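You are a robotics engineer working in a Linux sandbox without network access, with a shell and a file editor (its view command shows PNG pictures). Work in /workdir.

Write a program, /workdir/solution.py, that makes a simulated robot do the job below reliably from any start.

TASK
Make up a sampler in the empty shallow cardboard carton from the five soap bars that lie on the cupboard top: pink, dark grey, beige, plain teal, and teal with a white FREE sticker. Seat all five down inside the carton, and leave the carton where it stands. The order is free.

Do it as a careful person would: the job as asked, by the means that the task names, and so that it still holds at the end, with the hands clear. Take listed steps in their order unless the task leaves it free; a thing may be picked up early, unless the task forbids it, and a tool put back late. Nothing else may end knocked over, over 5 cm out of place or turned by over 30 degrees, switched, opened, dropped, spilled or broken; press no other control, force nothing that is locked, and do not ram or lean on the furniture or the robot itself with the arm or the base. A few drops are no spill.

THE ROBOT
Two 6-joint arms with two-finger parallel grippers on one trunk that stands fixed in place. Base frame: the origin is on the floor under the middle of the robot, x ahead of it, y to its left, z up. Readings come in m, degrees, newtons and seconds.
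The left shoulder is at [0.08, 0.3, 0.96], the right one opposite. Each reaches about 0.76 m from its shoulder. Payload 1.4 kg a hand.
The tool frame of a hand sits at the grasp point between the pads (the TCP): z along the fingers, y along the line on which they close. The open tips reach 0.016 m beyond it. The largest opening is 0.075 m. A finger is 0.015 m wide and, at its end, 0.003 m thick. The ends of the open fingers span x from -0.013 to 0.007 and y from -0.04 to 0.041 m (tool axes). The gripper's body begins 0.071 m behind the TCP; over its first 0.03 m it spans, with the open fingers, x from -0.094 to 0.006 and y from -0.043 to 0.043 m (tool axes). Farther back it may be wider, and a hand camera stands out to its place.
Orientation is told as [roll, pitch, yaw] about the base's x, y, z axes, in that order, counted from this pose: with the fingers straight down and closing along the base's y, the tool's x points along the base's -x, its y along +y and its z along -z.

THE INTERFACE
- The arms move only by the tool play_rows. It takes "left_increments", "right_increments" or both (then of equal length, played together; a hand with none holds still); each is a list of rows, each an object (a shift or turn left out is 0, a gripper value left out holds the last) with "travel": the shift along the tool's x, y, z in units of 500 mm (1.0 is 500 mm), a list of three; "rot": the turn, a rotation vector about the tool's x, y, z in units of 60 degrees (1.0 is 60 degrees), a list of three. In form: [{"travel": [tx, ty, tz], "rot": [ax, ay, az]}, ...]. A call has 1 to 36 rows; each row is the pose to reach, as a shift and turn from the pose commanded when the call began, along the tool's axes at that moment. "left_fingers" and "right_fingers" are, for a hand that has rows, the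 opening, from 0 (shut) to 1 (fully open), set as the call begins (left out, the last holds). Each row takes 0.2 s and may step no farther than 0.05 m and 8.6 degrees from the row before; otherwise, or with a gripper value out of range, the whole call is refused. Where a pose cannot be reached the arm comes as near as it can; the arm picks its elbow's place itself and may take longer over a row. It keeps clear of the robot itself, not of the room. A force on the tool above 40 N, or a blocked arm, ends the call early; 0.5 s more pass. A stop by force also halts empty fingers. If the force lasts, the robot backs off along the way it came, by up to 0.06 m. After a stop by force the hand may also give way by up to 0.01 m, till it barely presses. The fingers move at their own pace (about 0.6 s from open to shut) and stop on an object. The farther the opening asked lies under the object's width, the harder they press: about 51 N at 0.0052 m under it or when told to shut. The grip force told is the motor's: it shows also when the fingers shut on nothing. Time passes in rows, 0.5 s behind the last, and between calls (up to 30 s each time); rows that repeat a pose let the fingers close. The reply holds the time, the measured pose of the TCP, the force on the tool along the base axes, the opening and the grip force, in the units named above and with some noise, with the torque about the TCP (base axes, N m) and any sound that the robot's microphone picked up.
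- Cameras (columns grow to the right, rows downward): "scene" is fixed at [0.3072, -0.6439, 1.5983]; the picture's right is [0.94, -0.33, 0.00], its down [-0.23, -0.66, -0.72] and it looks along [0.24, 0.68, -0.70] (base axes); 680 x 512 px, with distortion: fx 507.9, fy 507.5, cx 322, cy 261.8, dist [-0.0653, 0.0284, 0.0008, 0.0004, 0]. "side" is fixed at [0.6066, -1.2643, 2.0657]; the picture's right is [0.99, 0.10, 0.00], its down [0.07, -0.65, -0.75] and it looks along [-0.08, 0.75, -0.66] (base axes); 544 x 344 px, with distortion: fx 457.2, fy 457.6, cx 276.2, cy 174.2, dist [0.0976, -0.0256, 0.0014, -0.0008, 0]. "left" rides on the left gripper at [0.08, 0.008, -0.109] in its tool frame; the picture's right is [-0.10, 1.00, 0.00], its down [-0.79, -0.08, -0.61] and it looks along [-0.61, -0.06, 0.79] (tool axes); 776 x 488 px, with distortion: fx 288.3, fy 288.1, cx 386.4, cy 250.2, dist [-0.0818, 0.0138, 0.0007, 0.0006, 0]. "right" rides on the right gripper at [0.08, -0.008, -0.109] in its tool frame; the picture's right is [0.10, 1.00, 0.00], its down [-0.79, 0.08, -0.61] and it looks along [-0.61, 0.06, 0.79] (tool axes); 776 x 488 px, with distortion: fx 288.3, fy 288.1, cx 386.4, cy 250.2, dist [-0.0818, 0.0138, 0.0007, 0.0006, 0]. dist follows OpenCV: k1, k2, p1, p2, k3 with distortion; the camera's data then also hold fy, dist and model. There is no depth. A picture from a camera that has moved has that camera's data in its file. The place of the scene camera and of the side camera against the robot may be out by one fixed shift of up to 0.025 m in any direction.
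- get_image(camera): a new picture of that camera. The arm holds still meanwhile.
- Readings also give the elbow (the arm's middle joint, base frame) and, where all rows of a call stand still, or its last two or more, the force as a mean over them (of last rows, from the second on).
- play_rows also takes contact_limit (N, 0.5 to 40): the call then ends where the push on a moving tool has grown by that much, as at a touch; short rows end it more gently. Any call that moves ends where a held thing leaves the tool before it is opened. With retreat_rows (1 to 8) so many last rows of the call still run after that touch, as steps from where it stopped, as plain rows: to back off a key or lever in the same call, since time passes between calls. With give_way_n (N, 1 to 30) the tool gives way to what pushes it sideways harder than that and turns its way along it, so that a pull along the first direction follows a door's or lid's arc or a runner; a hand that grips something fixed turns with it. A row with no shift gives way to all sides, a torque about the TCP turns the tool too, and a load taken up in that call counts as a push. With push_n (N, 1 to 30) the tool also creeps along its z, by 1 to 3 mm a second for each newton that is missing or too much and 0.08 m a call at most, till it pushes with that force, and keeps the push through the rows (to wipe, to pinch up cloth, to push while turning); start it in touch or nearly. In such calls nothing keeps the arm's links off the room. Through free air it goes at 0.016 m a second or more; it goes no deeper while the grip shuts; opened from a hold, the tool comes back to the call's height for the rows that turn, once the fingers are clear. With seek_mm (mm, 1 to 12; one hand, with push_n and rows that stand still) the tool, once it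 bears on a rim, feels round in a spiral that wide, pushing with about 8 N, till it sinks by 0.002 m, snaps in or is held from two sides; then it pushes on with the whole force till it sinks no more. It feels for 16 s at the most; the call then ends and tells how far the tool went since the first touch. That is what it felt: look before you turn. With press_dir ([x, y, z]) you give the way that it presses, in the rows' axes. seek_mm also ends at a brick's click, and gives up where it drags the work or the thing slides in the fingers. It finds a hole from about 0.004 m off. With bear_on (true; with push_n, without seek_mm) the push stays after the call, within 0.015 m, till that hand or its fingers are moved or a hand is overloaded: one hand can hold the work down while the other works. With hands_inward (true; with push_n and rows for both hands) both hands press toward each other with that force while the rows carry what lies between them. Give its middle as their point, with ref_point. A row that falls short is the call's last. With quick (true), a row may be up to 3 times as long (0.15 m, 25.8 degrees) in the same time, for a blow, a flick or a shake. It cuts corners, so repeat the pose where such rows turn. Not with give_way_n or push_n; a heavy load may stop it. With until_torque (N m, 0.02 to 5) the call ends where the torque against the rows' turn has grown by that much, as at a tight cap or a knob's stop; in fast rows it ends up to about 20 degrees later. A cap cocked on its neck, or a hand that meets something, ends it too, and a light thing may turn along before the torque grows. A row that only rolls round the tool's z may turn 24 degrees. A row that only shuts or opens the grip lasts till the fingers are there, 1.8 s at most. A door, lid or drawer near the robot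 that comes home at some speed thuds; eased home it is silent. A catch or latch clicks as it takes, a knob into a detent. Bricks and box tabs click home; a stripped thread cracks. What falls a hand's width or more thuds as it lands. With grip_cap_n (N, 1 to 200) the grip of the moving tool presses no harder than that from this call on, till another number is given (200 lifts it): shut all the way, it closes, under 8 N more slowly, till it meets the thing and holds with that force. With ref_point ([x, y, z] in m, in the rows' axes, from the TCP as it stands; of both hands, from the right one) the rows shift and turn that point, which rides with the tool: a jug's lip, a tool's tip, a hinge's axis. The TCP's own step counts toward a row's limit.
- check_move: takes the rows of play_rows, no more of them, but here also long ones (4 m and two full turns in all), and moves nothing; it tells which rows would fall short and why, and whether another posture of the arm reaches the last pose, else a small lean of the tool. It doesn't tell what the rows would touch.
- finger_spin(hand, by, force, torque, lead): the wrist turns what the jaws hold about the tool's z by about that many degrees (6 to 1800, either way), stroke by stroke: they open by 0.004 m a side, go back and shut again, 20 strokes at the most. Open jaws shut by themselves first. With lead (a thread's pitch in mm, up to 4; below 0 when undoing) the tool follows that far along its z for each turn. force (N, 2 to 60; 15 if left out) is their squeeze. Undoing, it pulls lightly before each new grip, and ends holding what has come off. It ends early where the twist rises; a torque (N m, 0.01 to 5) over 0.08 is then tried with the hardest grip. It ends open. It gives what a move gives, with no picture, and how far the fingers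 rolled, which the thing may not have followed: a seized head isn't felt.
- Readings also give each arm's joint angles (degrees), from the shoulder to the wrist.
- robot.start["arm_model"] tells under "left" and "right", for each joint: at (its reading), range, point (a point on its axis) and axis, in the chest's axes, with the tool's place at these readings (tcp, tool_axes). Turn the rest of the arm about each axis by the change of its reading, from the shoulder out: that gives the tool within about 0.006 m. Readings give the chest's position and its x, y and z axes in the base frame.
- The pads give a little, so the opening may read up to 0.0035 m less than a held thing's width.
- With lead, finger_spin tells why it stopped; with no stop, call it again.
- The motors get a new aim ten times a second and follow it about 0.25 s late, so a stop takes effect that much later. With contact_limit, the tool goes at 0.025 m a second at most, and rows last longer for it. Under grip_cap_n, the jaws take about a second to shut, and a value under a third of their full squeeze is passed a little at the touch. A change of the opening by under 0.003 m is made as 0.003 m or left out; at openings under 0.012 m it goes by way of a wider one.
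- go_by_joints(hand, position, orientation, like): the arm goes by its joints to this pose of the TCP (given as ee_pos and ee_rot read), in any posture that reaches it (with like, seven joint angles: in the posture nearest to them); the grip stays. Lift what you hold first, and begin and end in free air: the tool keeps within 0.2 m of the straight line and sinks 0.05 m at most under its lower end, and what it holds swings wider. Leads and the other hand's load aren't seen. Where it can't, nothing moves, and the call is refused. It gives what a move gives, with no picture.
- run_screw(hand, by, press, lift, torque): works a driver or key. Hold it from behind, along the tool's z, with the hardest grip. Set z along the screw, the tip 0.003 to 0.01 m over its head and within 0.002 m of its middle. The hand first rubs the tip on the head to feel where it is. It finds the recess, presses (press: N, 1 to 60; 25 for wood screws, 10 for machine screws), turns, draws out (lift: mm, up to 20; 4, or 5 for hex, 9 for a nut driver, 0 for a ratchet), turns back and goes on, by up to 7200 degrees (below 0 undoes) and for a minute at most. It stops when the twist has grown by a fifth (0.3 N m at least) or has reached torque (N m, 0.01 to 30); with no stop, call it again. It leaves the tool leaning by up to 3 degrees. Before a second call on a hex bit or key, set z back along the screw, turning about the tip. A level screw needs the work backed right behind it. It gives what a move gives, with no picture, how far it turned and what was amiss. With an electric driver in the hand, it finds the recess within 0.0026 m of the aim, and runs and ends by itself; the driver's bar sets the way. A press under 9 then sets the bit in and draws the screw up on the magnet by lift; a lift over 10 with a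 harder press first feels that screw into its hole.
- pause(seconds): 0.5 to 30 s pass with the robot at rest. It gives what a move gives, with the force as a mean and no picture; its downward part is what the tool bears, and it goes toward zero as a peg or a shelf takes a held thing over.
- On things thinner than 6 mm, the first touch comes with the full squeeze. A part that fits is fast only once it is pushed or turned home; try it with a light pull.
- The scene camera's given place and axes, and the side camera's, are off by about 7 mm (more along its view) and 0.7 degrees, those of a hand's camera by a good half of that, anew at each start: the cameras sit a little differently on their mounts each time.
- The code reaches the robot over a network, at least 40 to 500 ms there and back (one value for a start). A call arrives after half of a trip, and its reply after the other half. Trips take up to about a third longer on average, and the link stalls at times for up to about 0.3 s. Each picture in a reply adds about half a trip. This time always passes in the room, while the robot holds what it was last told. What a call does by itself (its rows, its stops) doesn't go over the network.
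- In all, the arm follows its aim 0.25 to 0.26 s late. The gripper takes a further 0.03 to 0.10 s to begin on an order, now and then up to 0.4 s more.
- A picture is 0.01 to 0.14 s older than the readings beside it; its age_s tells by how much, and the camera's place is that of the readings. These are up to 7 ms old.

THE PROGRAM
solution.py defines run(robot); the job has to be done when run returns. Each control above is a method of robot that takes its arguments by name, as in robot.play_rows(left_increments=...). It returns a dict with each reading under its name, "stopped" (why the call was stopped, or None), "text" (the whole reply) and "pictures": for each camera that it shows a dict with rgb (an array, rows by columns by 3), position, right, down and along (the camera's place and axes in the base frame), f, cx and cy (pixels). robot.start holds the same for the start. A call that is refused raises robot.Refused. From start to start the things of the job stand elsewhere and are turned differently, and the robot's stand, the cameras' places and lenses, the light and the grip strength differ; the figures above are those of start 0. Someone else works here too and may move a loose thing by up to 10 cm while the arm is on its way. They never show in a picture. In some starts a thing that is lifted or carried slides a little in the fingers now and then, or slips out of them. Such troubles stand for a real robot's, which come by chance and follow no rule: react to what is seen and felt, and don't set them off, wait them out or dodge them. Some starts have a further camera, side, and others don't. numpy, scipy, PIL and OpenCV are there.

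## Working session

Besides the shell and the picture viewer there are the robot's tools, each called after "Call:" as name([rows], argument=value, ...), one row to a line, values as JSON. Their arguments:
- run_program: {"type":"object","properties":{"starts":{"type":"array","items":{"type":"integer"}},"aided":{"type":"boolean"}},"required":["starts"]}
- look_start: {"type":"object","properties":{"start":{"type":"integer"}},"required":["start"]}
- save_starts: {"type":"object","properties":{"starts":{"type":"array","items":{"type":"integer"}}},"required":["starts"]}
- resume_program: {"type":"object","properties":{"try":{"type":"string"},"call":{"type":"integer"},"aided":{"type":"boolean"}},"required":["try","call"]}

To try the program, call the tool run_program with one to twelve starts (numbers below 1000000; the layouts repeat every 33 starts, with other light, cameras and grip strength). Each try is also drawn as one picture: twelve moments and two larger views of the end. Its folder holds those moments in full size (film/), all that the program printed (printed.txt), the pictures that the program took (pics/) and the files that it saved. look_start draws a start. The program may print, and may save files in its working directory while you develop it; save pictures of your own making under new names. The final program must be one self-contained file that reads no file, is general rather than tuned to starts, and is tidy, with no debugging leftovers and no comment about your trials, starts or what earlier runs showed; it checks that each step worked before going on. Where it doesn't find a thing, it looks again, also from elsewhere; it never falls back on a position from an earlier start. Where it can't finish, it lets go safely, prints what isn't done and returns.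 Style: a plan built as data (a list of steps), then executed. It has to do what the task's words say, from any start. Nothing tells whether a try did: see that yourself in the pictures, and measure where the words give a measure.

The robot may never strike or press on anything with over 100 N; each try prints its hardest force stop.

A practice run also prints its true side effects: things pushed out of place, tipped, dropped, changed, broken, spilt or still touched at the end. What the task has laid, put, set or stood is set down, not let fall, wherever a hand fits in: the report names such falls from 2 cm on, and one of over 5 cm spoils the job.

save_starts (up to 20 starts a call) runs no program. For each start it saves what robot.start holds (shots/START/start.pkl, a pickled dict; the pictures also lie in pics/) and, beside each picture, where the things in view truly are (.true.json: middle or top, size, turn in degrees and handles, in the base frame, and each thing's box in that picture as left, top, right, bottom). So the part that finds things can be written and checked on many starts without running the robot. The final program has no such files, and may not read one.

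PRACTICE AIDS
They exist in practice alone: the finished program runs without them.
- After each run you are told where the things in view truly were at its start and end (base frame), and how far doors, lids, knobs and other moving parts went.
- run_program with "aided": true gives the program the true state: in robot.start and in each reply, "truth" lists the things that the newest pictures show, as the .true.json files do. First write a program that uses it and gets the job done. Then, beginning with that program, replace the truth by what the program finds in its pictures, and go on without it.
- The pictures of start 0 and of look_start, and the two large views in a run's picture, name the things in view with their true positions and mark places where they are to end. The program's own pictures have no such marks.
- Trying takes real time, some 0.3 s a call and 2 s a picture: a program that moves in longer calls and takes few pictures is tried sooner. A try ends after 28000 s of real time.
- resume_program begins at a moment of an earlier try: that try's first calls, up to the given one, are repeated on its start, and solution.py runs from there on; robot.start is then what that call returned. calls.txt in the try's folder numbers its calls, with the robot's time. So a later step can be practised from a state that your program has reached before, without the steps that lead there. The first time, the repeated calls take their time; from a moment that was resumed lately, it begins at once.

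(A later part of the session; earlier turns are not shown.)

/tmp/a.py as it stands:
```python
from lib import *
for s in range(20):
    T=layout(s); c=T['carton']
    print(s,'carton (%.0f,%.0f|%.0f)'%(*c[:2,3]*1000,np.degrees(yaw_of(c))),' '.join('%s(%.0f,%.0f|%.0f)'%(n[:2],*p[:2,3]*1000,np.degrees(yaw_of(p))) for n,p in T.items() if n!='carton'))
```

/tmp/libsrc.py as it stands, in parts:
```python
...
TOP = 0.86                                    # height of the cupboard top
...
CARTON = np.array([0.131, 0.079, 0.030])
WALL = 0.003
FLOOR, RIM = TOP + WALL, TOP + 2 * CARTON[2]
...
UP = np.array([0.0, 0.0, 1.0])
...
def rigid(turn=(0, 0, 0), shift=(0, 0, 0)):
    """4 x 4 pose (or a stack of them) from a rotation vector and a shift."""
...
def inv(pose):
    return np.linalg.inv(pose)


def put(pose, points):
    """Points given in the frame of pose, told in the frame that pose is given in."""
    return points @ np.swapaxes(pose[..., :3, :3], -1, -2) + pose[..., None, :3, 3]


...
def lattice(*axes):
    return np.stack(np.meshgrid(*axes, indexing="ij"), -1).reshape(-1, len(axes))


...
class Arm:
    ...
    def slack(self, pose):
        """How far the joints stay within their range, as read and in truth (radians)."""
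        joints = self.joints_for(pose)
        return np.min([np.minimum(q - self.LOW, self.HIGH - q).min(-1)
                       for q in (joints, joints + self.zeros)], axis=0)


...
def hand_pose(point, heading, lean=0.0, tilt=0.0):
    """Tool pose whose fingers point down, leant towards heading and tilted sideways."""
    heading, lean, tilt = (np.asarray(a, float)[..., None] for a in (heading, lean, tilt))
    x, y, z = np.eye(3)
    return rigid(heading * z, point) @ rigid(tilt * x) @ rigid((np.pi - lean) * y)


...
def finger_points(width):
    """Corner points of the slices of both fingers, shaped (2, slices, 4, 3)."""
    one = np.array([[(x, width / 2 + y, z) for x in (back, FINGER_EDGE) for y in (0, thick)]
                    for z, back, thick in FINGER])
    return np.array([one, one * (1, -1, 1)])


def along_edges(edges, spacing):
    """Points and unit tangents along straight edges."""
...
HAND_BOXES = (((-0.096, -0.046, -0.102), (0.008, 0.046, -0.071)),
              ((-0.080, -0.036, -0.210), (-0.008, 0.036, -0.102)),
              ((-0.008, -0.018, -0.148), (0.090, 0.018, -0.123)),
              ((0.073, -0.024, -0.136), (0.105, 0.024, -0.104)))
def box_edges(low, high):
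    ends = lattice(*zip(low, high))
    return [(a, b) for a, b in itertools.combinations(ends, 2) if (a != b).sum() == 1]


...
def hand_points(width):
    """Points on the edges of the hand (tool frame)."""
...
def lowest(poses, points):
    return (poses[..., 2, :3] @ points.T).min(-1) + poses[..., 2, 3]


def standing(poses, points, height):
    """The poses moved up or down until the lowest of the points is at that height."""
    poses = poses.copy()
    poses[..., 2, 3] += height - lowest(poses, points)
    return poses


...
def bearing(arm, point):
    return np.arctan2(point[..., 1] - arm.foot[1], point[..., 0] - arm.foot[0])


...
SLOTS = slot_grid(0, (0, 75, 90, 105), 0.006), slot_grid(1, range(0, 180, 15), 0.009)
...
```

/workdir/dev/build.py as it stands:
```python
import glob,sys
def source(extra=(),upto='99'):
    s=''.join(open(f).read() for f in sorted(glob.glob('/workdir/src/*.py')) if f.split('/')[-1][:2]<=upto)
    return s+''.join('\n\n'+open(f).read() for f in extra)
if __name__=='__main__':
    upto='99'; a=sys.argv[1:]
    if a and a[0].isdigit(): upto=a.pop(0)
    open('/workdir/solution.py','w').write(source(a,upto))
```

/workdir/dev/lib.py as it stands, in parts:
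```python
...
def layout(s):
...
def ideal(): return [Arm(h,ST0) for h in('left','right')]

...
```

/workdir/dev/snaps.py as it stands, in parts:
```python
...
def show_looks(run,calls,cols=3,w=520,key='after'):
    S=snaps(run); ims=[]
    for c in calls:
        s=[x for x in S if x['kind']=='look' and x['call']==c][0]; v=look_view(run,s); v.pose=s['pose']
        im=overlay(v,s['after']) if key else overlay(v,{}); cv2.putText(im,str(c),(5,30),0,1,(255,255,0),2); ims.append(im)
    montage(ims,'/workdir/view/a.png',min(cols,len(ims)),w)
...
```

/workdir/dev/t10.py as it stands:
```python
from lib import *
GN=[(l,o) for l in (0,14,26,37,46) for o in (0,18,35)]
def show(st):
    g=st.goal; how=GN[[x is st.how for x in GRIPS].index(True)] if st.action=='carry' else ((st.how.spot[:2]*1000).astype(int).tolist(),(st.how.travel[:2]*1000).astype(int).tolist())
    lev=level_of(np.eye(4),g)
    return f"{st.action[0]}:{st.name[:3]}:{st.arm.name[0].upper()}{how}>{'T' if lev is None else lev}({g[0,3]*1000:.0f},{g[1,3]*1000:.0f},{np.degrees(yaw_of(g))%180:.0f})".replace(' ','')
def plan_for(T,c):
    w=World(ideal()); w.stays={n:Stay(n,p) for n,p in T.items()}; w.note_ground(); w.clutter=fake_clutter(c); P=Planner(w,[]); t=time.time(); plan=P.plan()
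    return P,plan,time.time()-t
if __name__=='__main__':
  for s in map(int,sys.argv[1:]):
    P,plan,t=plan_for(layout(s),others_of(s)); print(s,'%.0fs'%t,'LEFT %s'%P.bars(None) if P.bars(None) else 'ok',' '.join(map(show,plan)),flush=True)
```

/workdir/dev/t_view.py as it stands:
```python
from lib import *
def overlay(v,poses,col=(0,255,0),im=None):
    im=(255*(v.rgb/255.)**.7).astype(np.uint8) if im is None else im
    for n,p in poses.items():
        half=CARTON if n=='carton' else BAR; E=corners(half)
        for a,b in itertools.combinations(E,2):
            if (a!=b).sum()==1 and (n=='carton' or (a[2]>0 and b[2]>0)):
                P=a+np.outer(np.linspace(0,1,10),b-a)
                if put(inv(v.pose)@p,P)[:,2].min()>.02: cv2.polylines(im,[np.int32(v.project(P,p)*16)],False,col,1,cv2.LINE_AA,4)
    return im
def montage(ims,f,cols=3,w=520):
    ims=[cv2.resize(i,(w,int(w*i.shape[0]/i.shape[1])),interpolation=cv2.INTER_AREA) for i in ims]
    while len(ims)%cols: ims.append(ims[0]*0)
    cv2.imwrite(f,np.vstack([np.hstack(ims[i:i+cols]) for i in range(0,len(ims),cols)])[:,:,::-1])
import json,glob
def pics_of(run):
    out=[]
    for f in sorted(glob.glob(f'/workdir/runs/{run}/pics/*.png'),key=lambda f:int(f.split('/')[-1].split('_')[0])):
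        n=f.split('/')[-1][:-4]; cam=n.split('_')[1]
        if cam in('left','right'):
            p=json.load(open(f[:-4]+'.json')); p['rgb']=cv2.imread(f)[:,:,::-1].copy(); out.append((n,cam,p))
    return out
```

View /workdir/start0/pics/000_scene.png

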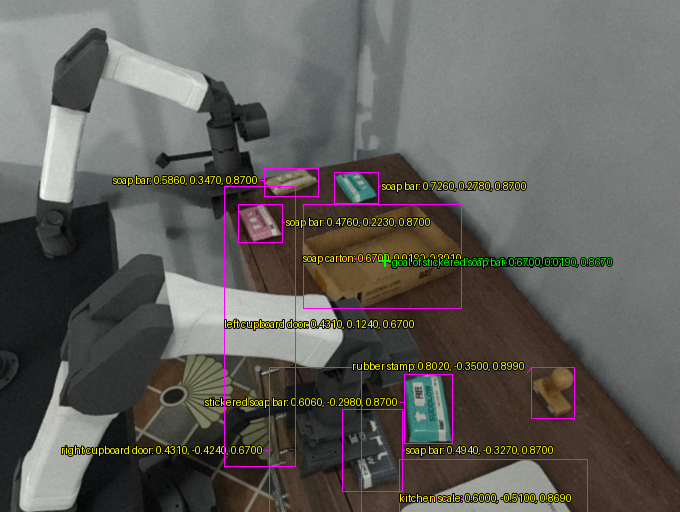

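```bash
cd /workdir/dev; cp /tmp/a.py t11.py; python3 t11.py; sed -n 70,140p ../runs/016_start3/log.txt | cut -c1-200 | grep -v look
```

```text
0 carton (670,19|8) da(494,-327|-94) pi(476,223|94) be(586,347|12) pl(726,278|-88) st(606,-298|69)
1 carton (556,73|22) da(549,-297|13) pi(512,260|-177) be(518,374|-15) pl(681,368|-26) st(527,-132|12)
2 carton (450,-40|-90) da(485,-386|-95) pi(438,267|3) be(443,165|160) pl(672,140|59) st(389,-237|166)
3 carton (623,-24|10) da(447,-351|-107) pi(529,178|-31) be(545,290|5) pl(660,196|-78) st(439,-224|-173)
4 carton (624,-63|165) da(653,-360|3) pi(482,171|71) be(608,279|90) pl(710,127|-86) st(490,-322|82)
5 carton (615,79|-93) da(518,-272|-63) pi(515,411|-14) be(522,295|-82) pl(688,297|87) st(530,-150|0)
6 carton (575,9|7) da(591,-351|-144) pi(450,247|88) be(451,367|6) pl(692,307|44) st(463,-206|89)
7 carton (507,40|169) da(453,-273|-23) pi(419,411|-30) be(441,267|-129) pl(623,347|159) st(403,-134|-165)
8 carton (500,-40|-90) da(459,-397|38) pi(446,280|-19) be(497,145|-5) pl(657,70|124) st(508,-250|72)
9 carton (573,-50|38) da(520,-386|-24) pi(466,281|-76) be(470,170|0) pl(689,240|-67) st(499,-267|176)
10 carton (504,89|151) da(428,-273|-101) pi(470,270|0) be(474,366|-170) pl(692,328|-171) st(460,-106|-6)
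11 carton (536,31|179) da(530,-332|130) pi(454,370|-177) be(457,222|-37) pl(740,231|25) st(441,-192|-144)
12 carton (564,12|169) da(546,-308|100) pi(439,201|162) be(456,338|56) pl(630,202|-50) st(457,-184|-172)
13 carton (577,5|-20) da(612,-348|30) pi(451,346|15) be(479,225|41) pl(724,204|-81) st(451,-200|115)
14 carton (500,10|-90) da(521,-318|4) pi(536,222|71) be(557,343|179) pl(665,165|84) st(468,-211|-154)
15 carton (563,51|-3) da(464,-358|-19) pi(490,311|173) be(527,211|-170) pl(671,220|-139) st(455,-181|-171)
16 carton (629,46|-47) da(654,-289|32) pi(523,391|5) be(535,272|-156) pl(685,270|137) st(505,-267|-105)
17 carton (690,-73|-20) da(534,-373|-133) pi(491,311|29) be(529,180|4) pl(698,254|136) st(534,-261|-2)
18 carton (514,-18|-93) da(516,-392|140) pi(447,263|171) be(470,170|0) pl(673,111|-48) st(463,-242|-115)
19 carton (418,-98|-91) da(562,-381|-100) pi(404,203|104) be(535,181|-174) pl(683,185|-129) st(399,-286|-4)
  up w 0.0606 -2,3,-25 -2,4,3 
  down #231 cost 2.3 lean 49 slack 0.03 1,0,-1 -2,1,7 1,-1,0 1,0,-1 F [-6.6  2.8 -1.5]
  up w 0.0666 5,-2,5 0,0,-5 0,0,0 
  done False (56,4,6|108) carton (628,-26,890|10)
PLAN #237 0s  LEFT
SURVEY #262 22s tsdc tsc tc tsdc tsdc tsdc tsdc sdc dc tsdc tsdc sdc t(662,195,870|-78) s(685,-13,895|118) d(577,-51,895|-170) c(629,-26,890|10) p(686,-14,874|-55) b(580,-45,874|-80)
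PLAN #262 0s  LEFT
END #264 t=550
```

```bash
cd /workdir/dev; (python3 t10.py 0 17 4 > /tmp/o1.txt &  python3 t10.py 3 16 6 13 > /tmp/o2.txt; wait); cat /tmp/o1.txt /tmp/o2.txt
```

```text
0 19s ok c:pin:L(46,0)>0(-41,0,90) s:pin:L([-30,-4],[30,4])>0(-10,-0,90) s:pin:L([-30,-4],[29,4])>0(19,0,90) s:pin:L([-30,-4],[49,6])>0(70,-0,90) s:pin:L([-30,-4],[19,2])>0(89,-0,90) c:bei:L(46,0)>0(-41,0,90) s:bei:L([-30,-4],[48,6])>0(8,0,90) s:bei:L([-30,-4],[19,2])>0(29,-0,90) c:dar:R(46,0)>0(-66,-12,0) s:sti:R([17,-38],[-64,-10])>T(-153,-305,35) c:sti:R(14,0)>T(-156,-179,132) c:sti:L(46,35)>1(9,0,105) s:pla:L([29,31],[-89,-3])>T(20,245,114) c:pla:L(46,0)>1(-71,-0,105)
17 12s ok c:dar:R(46,0)>0(-47,-0,90) s:dar:R([-28,10],[43,-15])>0(-0,0,90) s:dar:R([-28,10],[28,-10])>0(29,0,90) s:dar:R([-28,10],[37,-13])>0(70,0,90) s:dar:R([-28,10],[18,-6])>0(89,-0,90) c:sti:R(46,0)>0(-47,-0,90) s:sti:R([-28,10],[42,-15])>0(-2,-0,90) s:sti:R([-28,10],[28,-10])>0(28,-0,90) c:pin:L(37,0)>T(-243,53,20) c:pin:R(46,18)>0(-53,7,90) c:pla:L(46,35)>T(-215,63,20) c:pla:R(46,35)>1(34,-0,60) c:bei:L(37,0)>T(-242,139,40) c:bei:R(46,0)>1(-60,-0,60)
4 22s ok c:pin:R(46,0)>0(47,-7,90) s:pin:R([-29,7],[92,-24])>0(-50,-7,90) s:pin:R([-29,7],[38,-10])>0(-89,-7,90) c:dar:R(37,0)>0(-18,0,90) c:sti:R(37,0)>0(64,0,90) s:pla:L([28,32],[-89,-6])>T(30,-172,139) c:pla:L(46,35)>T(134,-174,35) c:pla:R(46,35)>1(-62,0,75) s:bei:L([0,57],[-45,-77])>T(106,-250,128) c:bei:L(46,0)>1(47,-8,0)
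3 22s ok c:pin:L(46,0)>0(-53,-7,90) s:pin:L([-30,-5],[70,12])>0(19,-7,90) s:pin:R([-30,-5],[68,12])>0(90,-7,90) c:bei:L(46,18)>0(18,-7,90) c:dar:R(26,0)>0(-58,-7,90) c:sti:R(46,0)>1(57,-8,180) s:pla:L([23,35],[-63,-13])>T(23,200,113) c:pla:L(46,0)>1(-62,-0,105)
16 13s ok c:pin:L(46,0)>0(-53,0,90) s:pin:R([-20,22],[83,-89])>0(70,0,90) c:bei:L(46,0)>0(0,0,90) c:sti:R(46,18)>0(-82,7,90) c:pla:L(46,18)>1(27,0,75) s:dar:R([16,-25],[-79,42])>T(181,-230,60) c:dar:R(46,18)>1(-62,0,75)
6 15s ok c:bei:L(46,18)>0(70,-7,90) c:sti:R(37,0)>0(0,-7,90) c:pin:L(46,0)>0(-76,-7,90) c:pla:L(46,35)>1(62,-0,105) c:dar:R(26,0)>1(-57,-17,0)
13 14s ok c:sti:R(46,0)>0(82,-0,90) c:pin:L(37,0)>0(-0,-7,90) c:bei:R(46,35)>0(-76,7,90) s:pla:L([25,34],[-88,-14])>T(13,193,149) c:pla:L(46,0)>1(52,0,165) c:dar:R(26,0)>1(-75,-0,90)
```

```bash
cd /workdir/dev; cat > t11.py <<'E'
from lib import *
def dense(width):
    fingers = finger_points(width)
    edges = [pair for finger in fingers for a, b in zip(finger, finger[1:]) for pair in zip(a, b)]
    edges += [(piece[1], piece[3]) for finger in fingers for piece in finger[2:]]
    body = [edge for box in HAND_BOXES for edge in box_edges(*box)]
    return np.vstack([fingers.reshape(-1, 3), along_edges(edges+body, 0.003)[0]])
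def eu(points,c):
    l=put(inv(c),points); b=np.maximum(abs(l[...,0])-CARTON[0],abs(l[...,1])-CARTON[1]); b=abs(b+WALL/2)-WALL/2; h=l[...,2]-CARTON[2]
    return (np.hypot(b.clip(0),h.clip(0))+np.minimum(np.maximum(b,h),0)).min(-1)
arms=ideal(); P=dense(0.04); tips=P[P[:,2]>-.05]; body=P[P[:,2]<=-.05]
for s in (0,17,3,4,16,6):
    c=layout(s)['carton']; away=c[:3,0]*np.sign(c[:2,0]@c[:2,3]); hd=np.arctan2(away[1],away[0])
    print('start',s)
    for arm in arms:
        out=[]
        for d in np.arange(-.10,.061,.01):
            leans=np.arange(0,60,2.)
            T=standing(hand_pose(c[:3,3]+d*away,hd,np.radians(leans)),tips,FLOOR+.006)
            lead=(put(T,tips[tips[:,2]>0.005])-c[:3,3])@away; T[:,:3,3]+=np.outer(d-lead.max(1),away)
            r=eu(put(T,P),c); r=np.minimum(r,lowest(T,body)-TOP); r[arm.slack(T)<0.03]=-1
            k=r.argmax(); out.append('%d:%s'%(round(d*1000),'-' if r[k]<=-1 else '%.0f@%d'%(r[k]*1000,leans[k])))
        print('  ',arm.name[0],' '.join(out))
E
python3 t11.py
```

```text
start 0
   l -100:-1@40 -90:-1@48 -80:-1@48 -70:3@40 -60:8@42 -50:13@44 -40:17@46 -30:16@48 -20:11@50 -10:6@52 0:0@54 10:-11@58 20:- 30:- 40:- 50:- 60:-
   r -100:-1@40 -90:-1@48 -80:-1@36 -70:5@38 -60:11@40 -50:15@42 -40:20@44 -30:22@46 -20:16@48 -10:6@52 0:0@54 10:-5@56 20:- 30:- 40:- 50:- 60:-
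start 17
   l -100:-1@40 -90:-1@48 -80:-1@48 -70:-1@48 -60:2@48 -50:5@50 -40:0@54 -30:-5@56 -20:-11@58 -10:- 0:- 10:- 20:- 30:- 40:- 50:- 60:-
   r -100:-1@40 -90:-1@48 -80:-1@48 -70:-1@48 -60:2@48 -50:5@50 -40:6@52 -30:0@54 -20:0@54 -10:-5@56 0:- 10:- 20:- 30:- 40:- 50:- 60:-
start 3
   l -100:-1@40 -90:-1@48 -80:-1@48 -70:3@40 -60:8@42 -50:13@44 -40:17@46 -30:22@46 -20:16@48 -10:11@50 0:6@52 10:0@54 20:-5@56 30:-11@58 40:- 50:- 60:-
   r -100:-1@40 -90:3@18 -80:11@20 -70:19@22 -60:27@24 -50:34@26 -40:35@28 -30:34@32 -20:29@42 -10:21@46 0:11@48 10:2@52 20:-0@42 30:-1@44 40:-1@54 50:-1@52 60:-0@52
start 4
   l -100:-1@40 -90:-1@48 -80:4@30 -70:11@32 -60:15@36 -50:21@38 -40:25@40 -30:30@42 -20:27@44 -10:21@46 0:11@48 10:2@52 20:-1@54 30:-5@56 40:-11@58 50:- 60:-
   r -100:-1@40 -90:1@22 -80:8@24 -70:16@26 -60:23@28 -50:30@30 -40:34@32 -30:33@34 -20:29@42 -10:21@46 0:11@48 10:2@52 20:-1@44 30:-1@48 40:-1@54 50:-1@52 60:-0@52
start 16
   l -100:-1@40 -90:3@18 -80:11@20 -70:19@22 -60:25@26 -50:32@28 -40:34@30 -30:34@32 -20:29@42 -10:21@46 0:11@48 10:2@52 20:-0@42 30:-1@44 40:-1@54 50:-1@52 60:-0@52
   r -100:- -90:- -80:- -70:- -60:- -50:- -40:- -30:- -20:- -10:- 0:- 10:- 20:- 30:- 40:- 50:- 60:-
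start 6
   l -100:-1@40 -90:6@14 -80:14@16 -70:21@20 -60:28@22 -50:35@24 -40:35@26 -30:35@28 -20:29@42 -10:21@46 0:12@34 10:3@36 20:-0@42 30:-1@44 40:-1@54 50:-1@44 60:1@46
   r -100:-1@40 -90:7@12 -80:14@16 -70:22@18 -60:30@20 -50:36@22 -40:35@24 -30:35@26 -20:30@28 -10:22@30 0:15@32 10:3@36 20:-0@42 30:-1@44 40:-1@54 50:-1@44 60:1@46
```

```bash
cd /workdir/dev; cat > t11.py <<'E'
from lib import *
def dense(width):
    fingers = finger_points(width)
    edges = [pair for finger in fingers for a, b in zip(finger, finger[1:]) for pair in zip(a, b)]
    edges += [(piece[1], piece[3]) for finger in fingers for piece in finger[2:]]
    body = [edge for box in HAND_BOXES for edge in box_edges(*box)]
    return np.vstack([fingers.reshape(-1, 3), along_edges(edges+body, 0.005)[0]])
def eu(points,c):
    l=put(inv(c),points); b=np.maximum(abs(l[...,0])-CARTON[0],abs(l[...,1])-CARTON[1]); b=abs(b+WALL/2)-WALL/2; h=l[...,2]-CARTON[2]
    return (np.hypot(b.clip(0),h.clip(0))+np.minimum(np.maximum(b,h),0)).min(-1)
arms=ideal(); P=dense(0.0); tips=P[P[:,2]>-.05]; body=P[P[:,2]<=-.05]
A=lattice(range(-60,61,8),range(20,62,3),range(-110,111,10)); h,l,r_=np.radians(A.T)
for s in map(int,sys.argv[1:]):
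    c=layout(s)['carton']; away=c[:3,0]*np.sign(c[:2,0]@c[:2,3]); hd=np.arctan2(away[1],away[0])
    print('start',s)
    for arm in arms:
        out=[]
        for d in np.arange(-.09,.061,.015):
            T=standing(hand_pose(c[:3,3]+d*away,bearing(arm,c[:3,3])+h,l)@rigid(np.outer(r_,UP)),tips,FLOOR+.006)
            lead=(put(T,tips[tips[:,2]>0.005])-c[:3,3])@away; T[:,:3,3]+=np.outer(d-lead.max(1),away)
            ok=np.flatnonzero((arm.slack(T)>0.03)&(lowest(T,body)>TOP+.008))
            if not len(ok): out.append('%d:-'%round(d*1000)); continue
            r=np.concatenate([eu(put(T[o],P),c) for o in np.array_split(ok,8)])
            k=r.argmax(); out.append('%d:%.0f%s'%(round(d*1000),r[k]*1000,str(tuple(A[ok[k]].tolist())).replace(' ','')))
        print('  ',arm.name[0],' '.join(out))
E
python3 t11.py 0 17 3 4
```

```text
start 0
   l -90:8(-52,38,20) -75:11(-12,32,-40) -60:17(4,35,-20) -45:21(20,41,-10) -30:23(20,41,-20) -15:26(-20,44,30) 0:25(-20,47,30) 15:24(-4,47,60) 30:20(-4,47,70) 45:18(-4,50,70) 60:17(4,53,90)
   r -90:1(60,47,-20) -75:8(44,38,-30) -60:14(4,38,20) -45:21(-4,41,10) -30:24(-12,44,10) -15:24(-12,47,10) 0:22(20,47,-50) 15:20(20,50,-60) 30:16(20,53,-60) 45:18(12,53,-80) 60:12(12,56,-90)
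start 17
   l -90:0(-20,38,40) -75:1(-36,47,30) -60:3(-4,47,-10) -45:9(-4,50,-10) -30:0(4,50,-60) -15:0(-20,56,50) 0:0(-28,59,60) 15:-1(4,59,-90) 30:- 45:- 60:-
   r -90:11(52,44,0) -75:13(36,41,0) -60:17(20,38,0) -45:19(36,47,-10) -30:23(28,44,-20) -15:25(12,44,-30) 0:26(4,44,-50) 15:24(-4,47,-60) 30:20(4,50,-50) 45:16(-4,53,-70) 60:14(-12,56,-90)
start 3
   l -90:14(-52,35,10) -75:19(-44,38,-10) -60:21(12,32,-20) -45:24(28,38,-10) -30:28(-28,41,20) -15:32(-12,38,40) 0:30(-4,41,50) 15:29(-12,44,30) 30:26(4,44,60) 45:24(4,47,60) 60:20(-4,50,50)
   r -90:12(60,20,-20) -75:21(60,26,-20) -60:29(4,23,20) -45:35(-12,26,10) -30:35(-12,29,20) -15:34(28,32,-50) 0:33(28,35,-50) 15:32(28,38,-50) 30:30(28,41,-50) 45:27(20,41,-60) 60:24(20,47,-60)
start 4
   l -90:5(-60,35,30) -75:10(-20,32,-30) -60:17(-12,35,-20) -45:24(4,38,-10) -30:28(12,41,0) -15:25(20,47,0) 0:28(-20,41,60) 15:25(-20,47,60) 30:20(-20,50,60) 45:18(-12,50,80) 60:18(-12,53,80)
   r -90:19(60,29,0) -75:27(60,35,10) -60:29(-12,23,20) -45:34(44,32,-10) -30:36(28,29,-30) -15:38(20,29,-40) 0:35(28,35,-20) 15:35(12,32,-50) 30:32(12,38,-40) 45:31(12,41,-40) 60:30(4,41,-50)
```

```bash
cd /workdir/runs; for r in 009_* 010* 016*; do echo == $r; grep -A12 'STEP.* s:' $r/log.txt 2>/dev/null | grep -E 'STEP.* s:|done|TROUBLE' | awk '/STEP/{s=$4; p=1; next} p{print s, $0; p=0}' | cut -c1-150; done; grep -n PLAN 016_start6/log.txt | cut -c1-330
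```

```text
== 009_start0
s:pin:L([-30,0],[43,5])>0(9,-11,91)   done True (12,-8,-17|94) carton (669,15,890|7)
s:pin:L([-30,0],[19,2])>0(29,-11,90)   done False (34,-6,-17|96) carton (669,15,890|7)
s:pin:R([-32,4],[35,4])>0(69,-8,92)   done False (65,-4,-17|82) carton (669,15,890|7)
s:pin:R([-30,-21],[24,2])>0(88,-2,87)   done False (85,-4,-17|96) carton (669,15,890|7)
s:bei:R([-30,-4],[33,4])>0(-2,-3,90)   TROUBLE #199 Trouble the beige is not where it was
s:bei:L([-32,8],[12,1])>0(-32,-10,91)   done False (-42,-10,-17|-88) carton (671,15,890|7)
s:bei:L([-31,1],[20,2])>0(-22,-11,91)   done False (-43,-8,-17|-90) carton (671,14,890|7)
s:bei:L([-30,-2],[21,2])>0(-22,-8,90)   done False (-41,-7,-17|-91) carton (671,14,890|7)
s:bei:L([-30,-5],[18,2])>0(-22,-6,90)   done False (-41,-5,-16|-92) carton (671,14,890|7)
s:bei:L([-29,-7],[29,3])>0(-12,-4,89)   done False (-41,-5,-17|-92) carton (671,14,890|7)
s:bei:L([-30,-7],[29,3])>0(-12,-4,89)   done False (-15,-4,-17|-86) carton (671,14,890|7)
s:bei:R([-31,2],[33,3])>0(18,-5,91)   done False (14,-3,-16|-92) carton (671,14,890|7)
s:bei:L([-29,-12],[14,1])>0(28,-2,89)   done False (22,-3,-17|-87) carton (672,14,890|7)
== 009_start2
s:pla:L([26,-15],[-89,1])>T(190,-139,130)   done False (192,-164,-19|-51) carton (451,-34,890|90)
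== 010_start0
== 016_start1
== 016_start3
s:pin:L([-30,-5],[53,10])>0(-1,-12,90)   done False (-6,-14,-16|-89) carton (624,-25,890|10)
s:pin:L([-30,-5],[74,13])>0(69,-14,90)   done False (59,1,-16|-65) carton (625,-25,890|10)
== 016_start4
s:pin:R([-29,8],[92,-25])>0(-49,-7,90)   done False (-46,-20,-16|-81) carton (624,-67,890|164)
s:pin:L([-28,20],[35,-9])>0(-81,-17,94)   TROUBLE #93 Trouble the left hand did not get down to its place w 0.0000
s:pin:R([-29,8],[61,-11])>0(-59,-8,93)   done False (-55,-2,-16|-107) carton (661,-59,890|170)
s:pin:R([-38,-9],[21,-3])>0(-75,-4,77)   done False (-70,0,-17|-97) carton (660,-59,890|170)
s:pin:R([-36,-14],[19,-3])>0(-88,-2,87)   done False (-86,1,-17|-86) carton (661,-59,890|170)
s:sti:R([-30,5],[59,-10])>0(-28,-6,90)   done False (-32,-11,-16|-88) carton (661,-59,890|170)
== 016_start5
s:pla:L([32,27],[-89,5])>T(211,10,30)   done False (215,18,-19|22) carton (624,77,889|87)
== 016_start6
== 016_start7
2:PLAN #30 36s c:bei:L(46,0)>0(74,-0,105) c:pin:L(37,0)>0(0,-0,105) c:sti:R(26,35)>0(-74,-0,105) c:pla:L(46,35)>1(44,-0,105) c:dar:R(26,0)>1(-71,-0,75) 
14:PLAN #64 291s c:sti:R(46,0)>0(-6,0,90) s:sti:L([-30,-3],[34,4])>0(28,0,90) s:sti:L([-30,-3],[50,6])>0(79,0,90) c:dar:R(26,0)>0(0,0,90) c:pin:L(46,0)>0(-76,-7,90) c:pla:L(46,35)>1(27,0,105) s:pla:L([-36,7],[49,6])>1(75,-4,98) s:pla:L([-36,17],[14,1])>1(88,-6,95) LEFT
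26:PLAN #96 5s c:pin:L(37,0)>0(-76,-7,90) c:pla:L(46,35)>1(44,-0,105) c:dar:R(26,0)>1(-52,-18,15) 
40:PLAN #138 4s c:pla:L(46,35)>1(44,0,105) c:dar:R(26,0)>1(-71,0,75) 
63:PLAN #201 0s  
```

```bash
cd /workdir/runs; sed -n 1,30p 016_start6/log.txt | cut -c1-220; cd ../dev; cat build.py; python3 -c "
from lib import *
print([len(s) for s in SLOTS], len(hand_points(0.0)))"
```

```text
SURVEY #30 50s tcbp cbp tcbp tc tcb tcs csd sd csd cd cd cbdp t(697,304,870|44) c(580,6,890|7) b(456,365,871|6) s(468,-209,870|90) d(594,-353,871|-144) p(455,245,870|88)
PLAN #30 36s c:bei:L(46,0)>0(74,-0,105) c:pin:L(37,0)>0(0,-0,105) c:sti:R(26,35)>0(-74,-0,105) c:pla:L(46,35)>1(44,-0,105) c:dar:R(26,0)>1(-71,-0,75) 
STEP #30 t=119 c:bei:L(46,0)>0(74,-0,105)
  look #34 t0.9 c1.4 b1.7 p1.8 wob 1.1
  look #38 c1.6 p1.3 b1.6 wob 1.5
  down #43 cost 0.0 lean 46 slack 0.59 -1,0,-3 2,1,2 -1,0,-2 0,0,-2 0,0,-2 F [ 0.8  0.2 -0.7]
  up w 0.0604 -10,-2,-11 0,1,-2 
  look #49 c3.3 wob 2.8 held None
  look #53 c2.8 wob 1.7 held None
  down #59 cost 0.9 lean 49 slack 0.20 -1,-1,2 0,0,0 0,0,-5 3,0,3 0,-1,-2 1,-1,-3 F [ 6.  -1.9 -0.8]
  up w 0.0667 0,-1,-6 -1,0,3 
  look #64 c1.9 b+ wob 2.2
  done False (81,1,-16|-74) carton (580,7,889|7)
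PLAN #64 291s c:sti:R(46,0)>0(-6,0,90) s:sti:L([-30,-3],[34,4])>0(28,0,90) s:sti:L([-30,-3],[50,6])>0(79,0,90) c:dar:R(26,0)>0(0,0,90) c:pin:L(46,0)>0(-76,-7,90) c:pla:L(46,35)>1(27,0,105) s:pla:L([-36,7],[49,6])>1(75,-4
STEP #64 t=459 c:sti:R(46,0)>0(-6,0,90)
  look #68 c1.6 s0.8 wob 1.0
  look #71 c0.8 s0.5 wob 0.8
  down #75 cost 0.0 lean 46 slack 0.38 1,1,0 0,0,0 0,1,-1 -1,0,-1 F [-2.   0.   1.3]
  up w 0.0604 -5,1,-15 0,-1,0 
  look #81 c2.3 b1.7 wob 1.7 held None
  look #85 c1.5 wob 1.8 held None
  down #91 cost 0.6 lean 48 slack 0.25 0,0,3 1,0,7 0,-1,-1 0,-1,-2 2,1,-1 2,1,-1 F [ 1.6 -0.5 -1.5]
  up w 0.0667 -1,0,-7 -1,0,-2 
  look #96 c5.4 s+ b2.2 wob 1.0
  done False (2,3,-15|92) carton (575,2,890|4)
PLAN #96 5s c:pin:L(37,0)>0(-76,-7,90) c:pla:L(46,35)>1(44,-0,105) c:dar:R(26,0)>1(-52,-18,15) 
STEP #96 t=517 c:pin:L(37,0)>0(-76,-7,90)
  look #100 c4.6 p1.9 wob 2.9
  look #104 p37.5 c3.1 wob 1.6
  look #107 c1.3 p1.3 wob 1.8
import glob,sys
def source(extra=(),upto='99'):
    s=''.join(open(f).read() for f in sorted(glob.glob('/workdir/src/*.py')) if f.split('/')[-1][:2]<=upto)
    return s+''.join('\n\n'+open(f).read() for f in extra)
if __name__=='__main__':
    upto='99'; a=sys.argv[1:]
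    if a and a[0].isdigit(): upto=a.pop(0)
    open('/workdir/solution.py','w').write(source(a,upto))
[672, 936] 512
```

```bash
cd /workdir/dev; for s in 1 3 5 6 7; do echo == $s; python3 snaps.py 016_start$s; done; grep -E "STEP|down" ../runs/016_start6/log.txt | cut -c1-120
```

```text
== 1
#7 (0.556, 0.073, 0.891, 22.0); 
== 3
#7 (0.623, -0.024, 0.891, 10.0); #87 (0.627, -0.025, 0.891, 10.0); 
== 5
#7 (0.615, 0.079, 0.891, -93.0); #61 (0.615, 0.078, 0.891, -93.0); 
== 6
#7 (0.575, 0.009, 0.891, 7.0); 
== 7
#7 (0.507, 0.04, 0.891, 169.0); 
STEP #30 t=119 c:bei:L(46,0)>0(74,-0,105)
  down #43 cost 0.0 lean 46 slack 0.59 -1,0,-3 2,1,2 -1,0,-2 0,0,-2 0,0,-2 F [ 0.8  0.2 -0.7]
  down #59 cost 0.9 lean 49 slack 0.20 -1,-1,2 0,0,0 0,0,-5 3,0,3 0,-1,-2 1,-1,-3 F [ 6.  -1.9 -0.8]
STEP #64 t=459 c:sti:R(46,0)>0(-6,0,90)
  down #75 cost 0.0 lean 46 slack 0.38 1,1,0 0,0,0 0,1,-1 -1,0,-1 F [-2.   0.   1.3]
  down #91 cost 0.6 lean 48 slack 0.25 0,0,3 1,0,7 0,-1,-1 0,-1,-2 2,1,-1 2,1,-1 F [ 1.6 -0.5 -1.5]
STEP #96 t=517 c:pin:L(37,0)>0(-76,-7,90)
  down #115 cost 0.0 lean 37 slack 0.54 0,-1,0 -1,0,0 0,1,0 F [-1.4 -1.2  1.4]
  down #133 cost 1.2 lean 45 slack 0.45 0,-1,1 0,0,1 2,-2,8 1,-1,8 0,0,-2 -1,1,-2 F [-6.9  2.1 -1.8]
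STEP #138 t=572 c:pla:L(46,35)>1(44,0,105)
  down #149 cost 0.7 lean 46 slack 0.23 2,1,6 -3,-1,-1 1,0,-2 0,1,-2 0,0,-2 F [ 3.3 -1.4  1.3]
  down #164 cost 0.3 lean 46 slack 0.34 0,0,-5 0,0,-2 0,-1,3 -1,0,-1 F [ 7.  -2.  -1.7]
STEP #169 t=611 c:dar:R(26,0)>1(-71,0,75)
  down #181 cost 0.0 lean 26 slack 0.27 2,1,3 1,0,0 0,2,-2 1,0,-3 1,0,-3 F [-5.2  0.6 -0.7]
  down #196 cost 0.5 lean 34 slack 0.32 0,0,-1 1,1,5 0,1,3 -1,-1,3 0,0,1 F [-7.9 -3.6 -4.6]
```

```bash
cd /workdir/dev; cat t_view.py; python3 - <<'E'
from snaps import *
show_looks('016_start6',[96,100],2,776)
E
```

```text
from lib import *
def overlay(v,poses,col=(0,255,0),im=None):
    im=(255*(v.rgb/255.)**.7).astype(np.uint8) if im is None else im
    for n,p in poses.items():
        half=CARTON if n=='carton' else BAR; E=corners(half)
        for a,b in itertools.combinations(E,2):
            if (a!=b).sum()==1 and (n=='carton' or (a[2]>0 and b[2]>0)):
                P=a+np.outer(np.linspace(0,1,10),b-a)
                if put(inv(v.pose)@p,P)[:,2].min()>.02: cv2.polylines(im,[np.int32(v.project(P,p)*16)],False,col,1,cv2.LINE_AA,4)
    return im
def montage(ims,f,cols=3,w=520):
    ims=[cv2.resize(i,(w,int(w*i.shape[0]/i.shape[1])),interpolation=cv2.INTER_AREA) for i in ims]
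    while len(ims)%cols: ims.append(ims[0]*0)
    cv2.imwrite(f,np.vstack([np.hstack(ims[i:i+cols]) for i in range(0,len(ims),cols)])[:,:,::-1])
import json,glob
def pics_of(run):
    out=[]
    for f in sorted(glob.glob(f'/workdir/runs/{run}/pics/*.png'),key=lambda f:int(f.split('/')[-1].split('_')[0])):
        n=f.split('/')[-1][:-4]; cam=n.split('_')[1]
        if cam in('left','right'):
            p=json.load(open(f[:-4]+'.json')); p['rgb']=cv2.imread(f)[:,:,::-1].copy(); out.append((n,cam,p))
    return out
```

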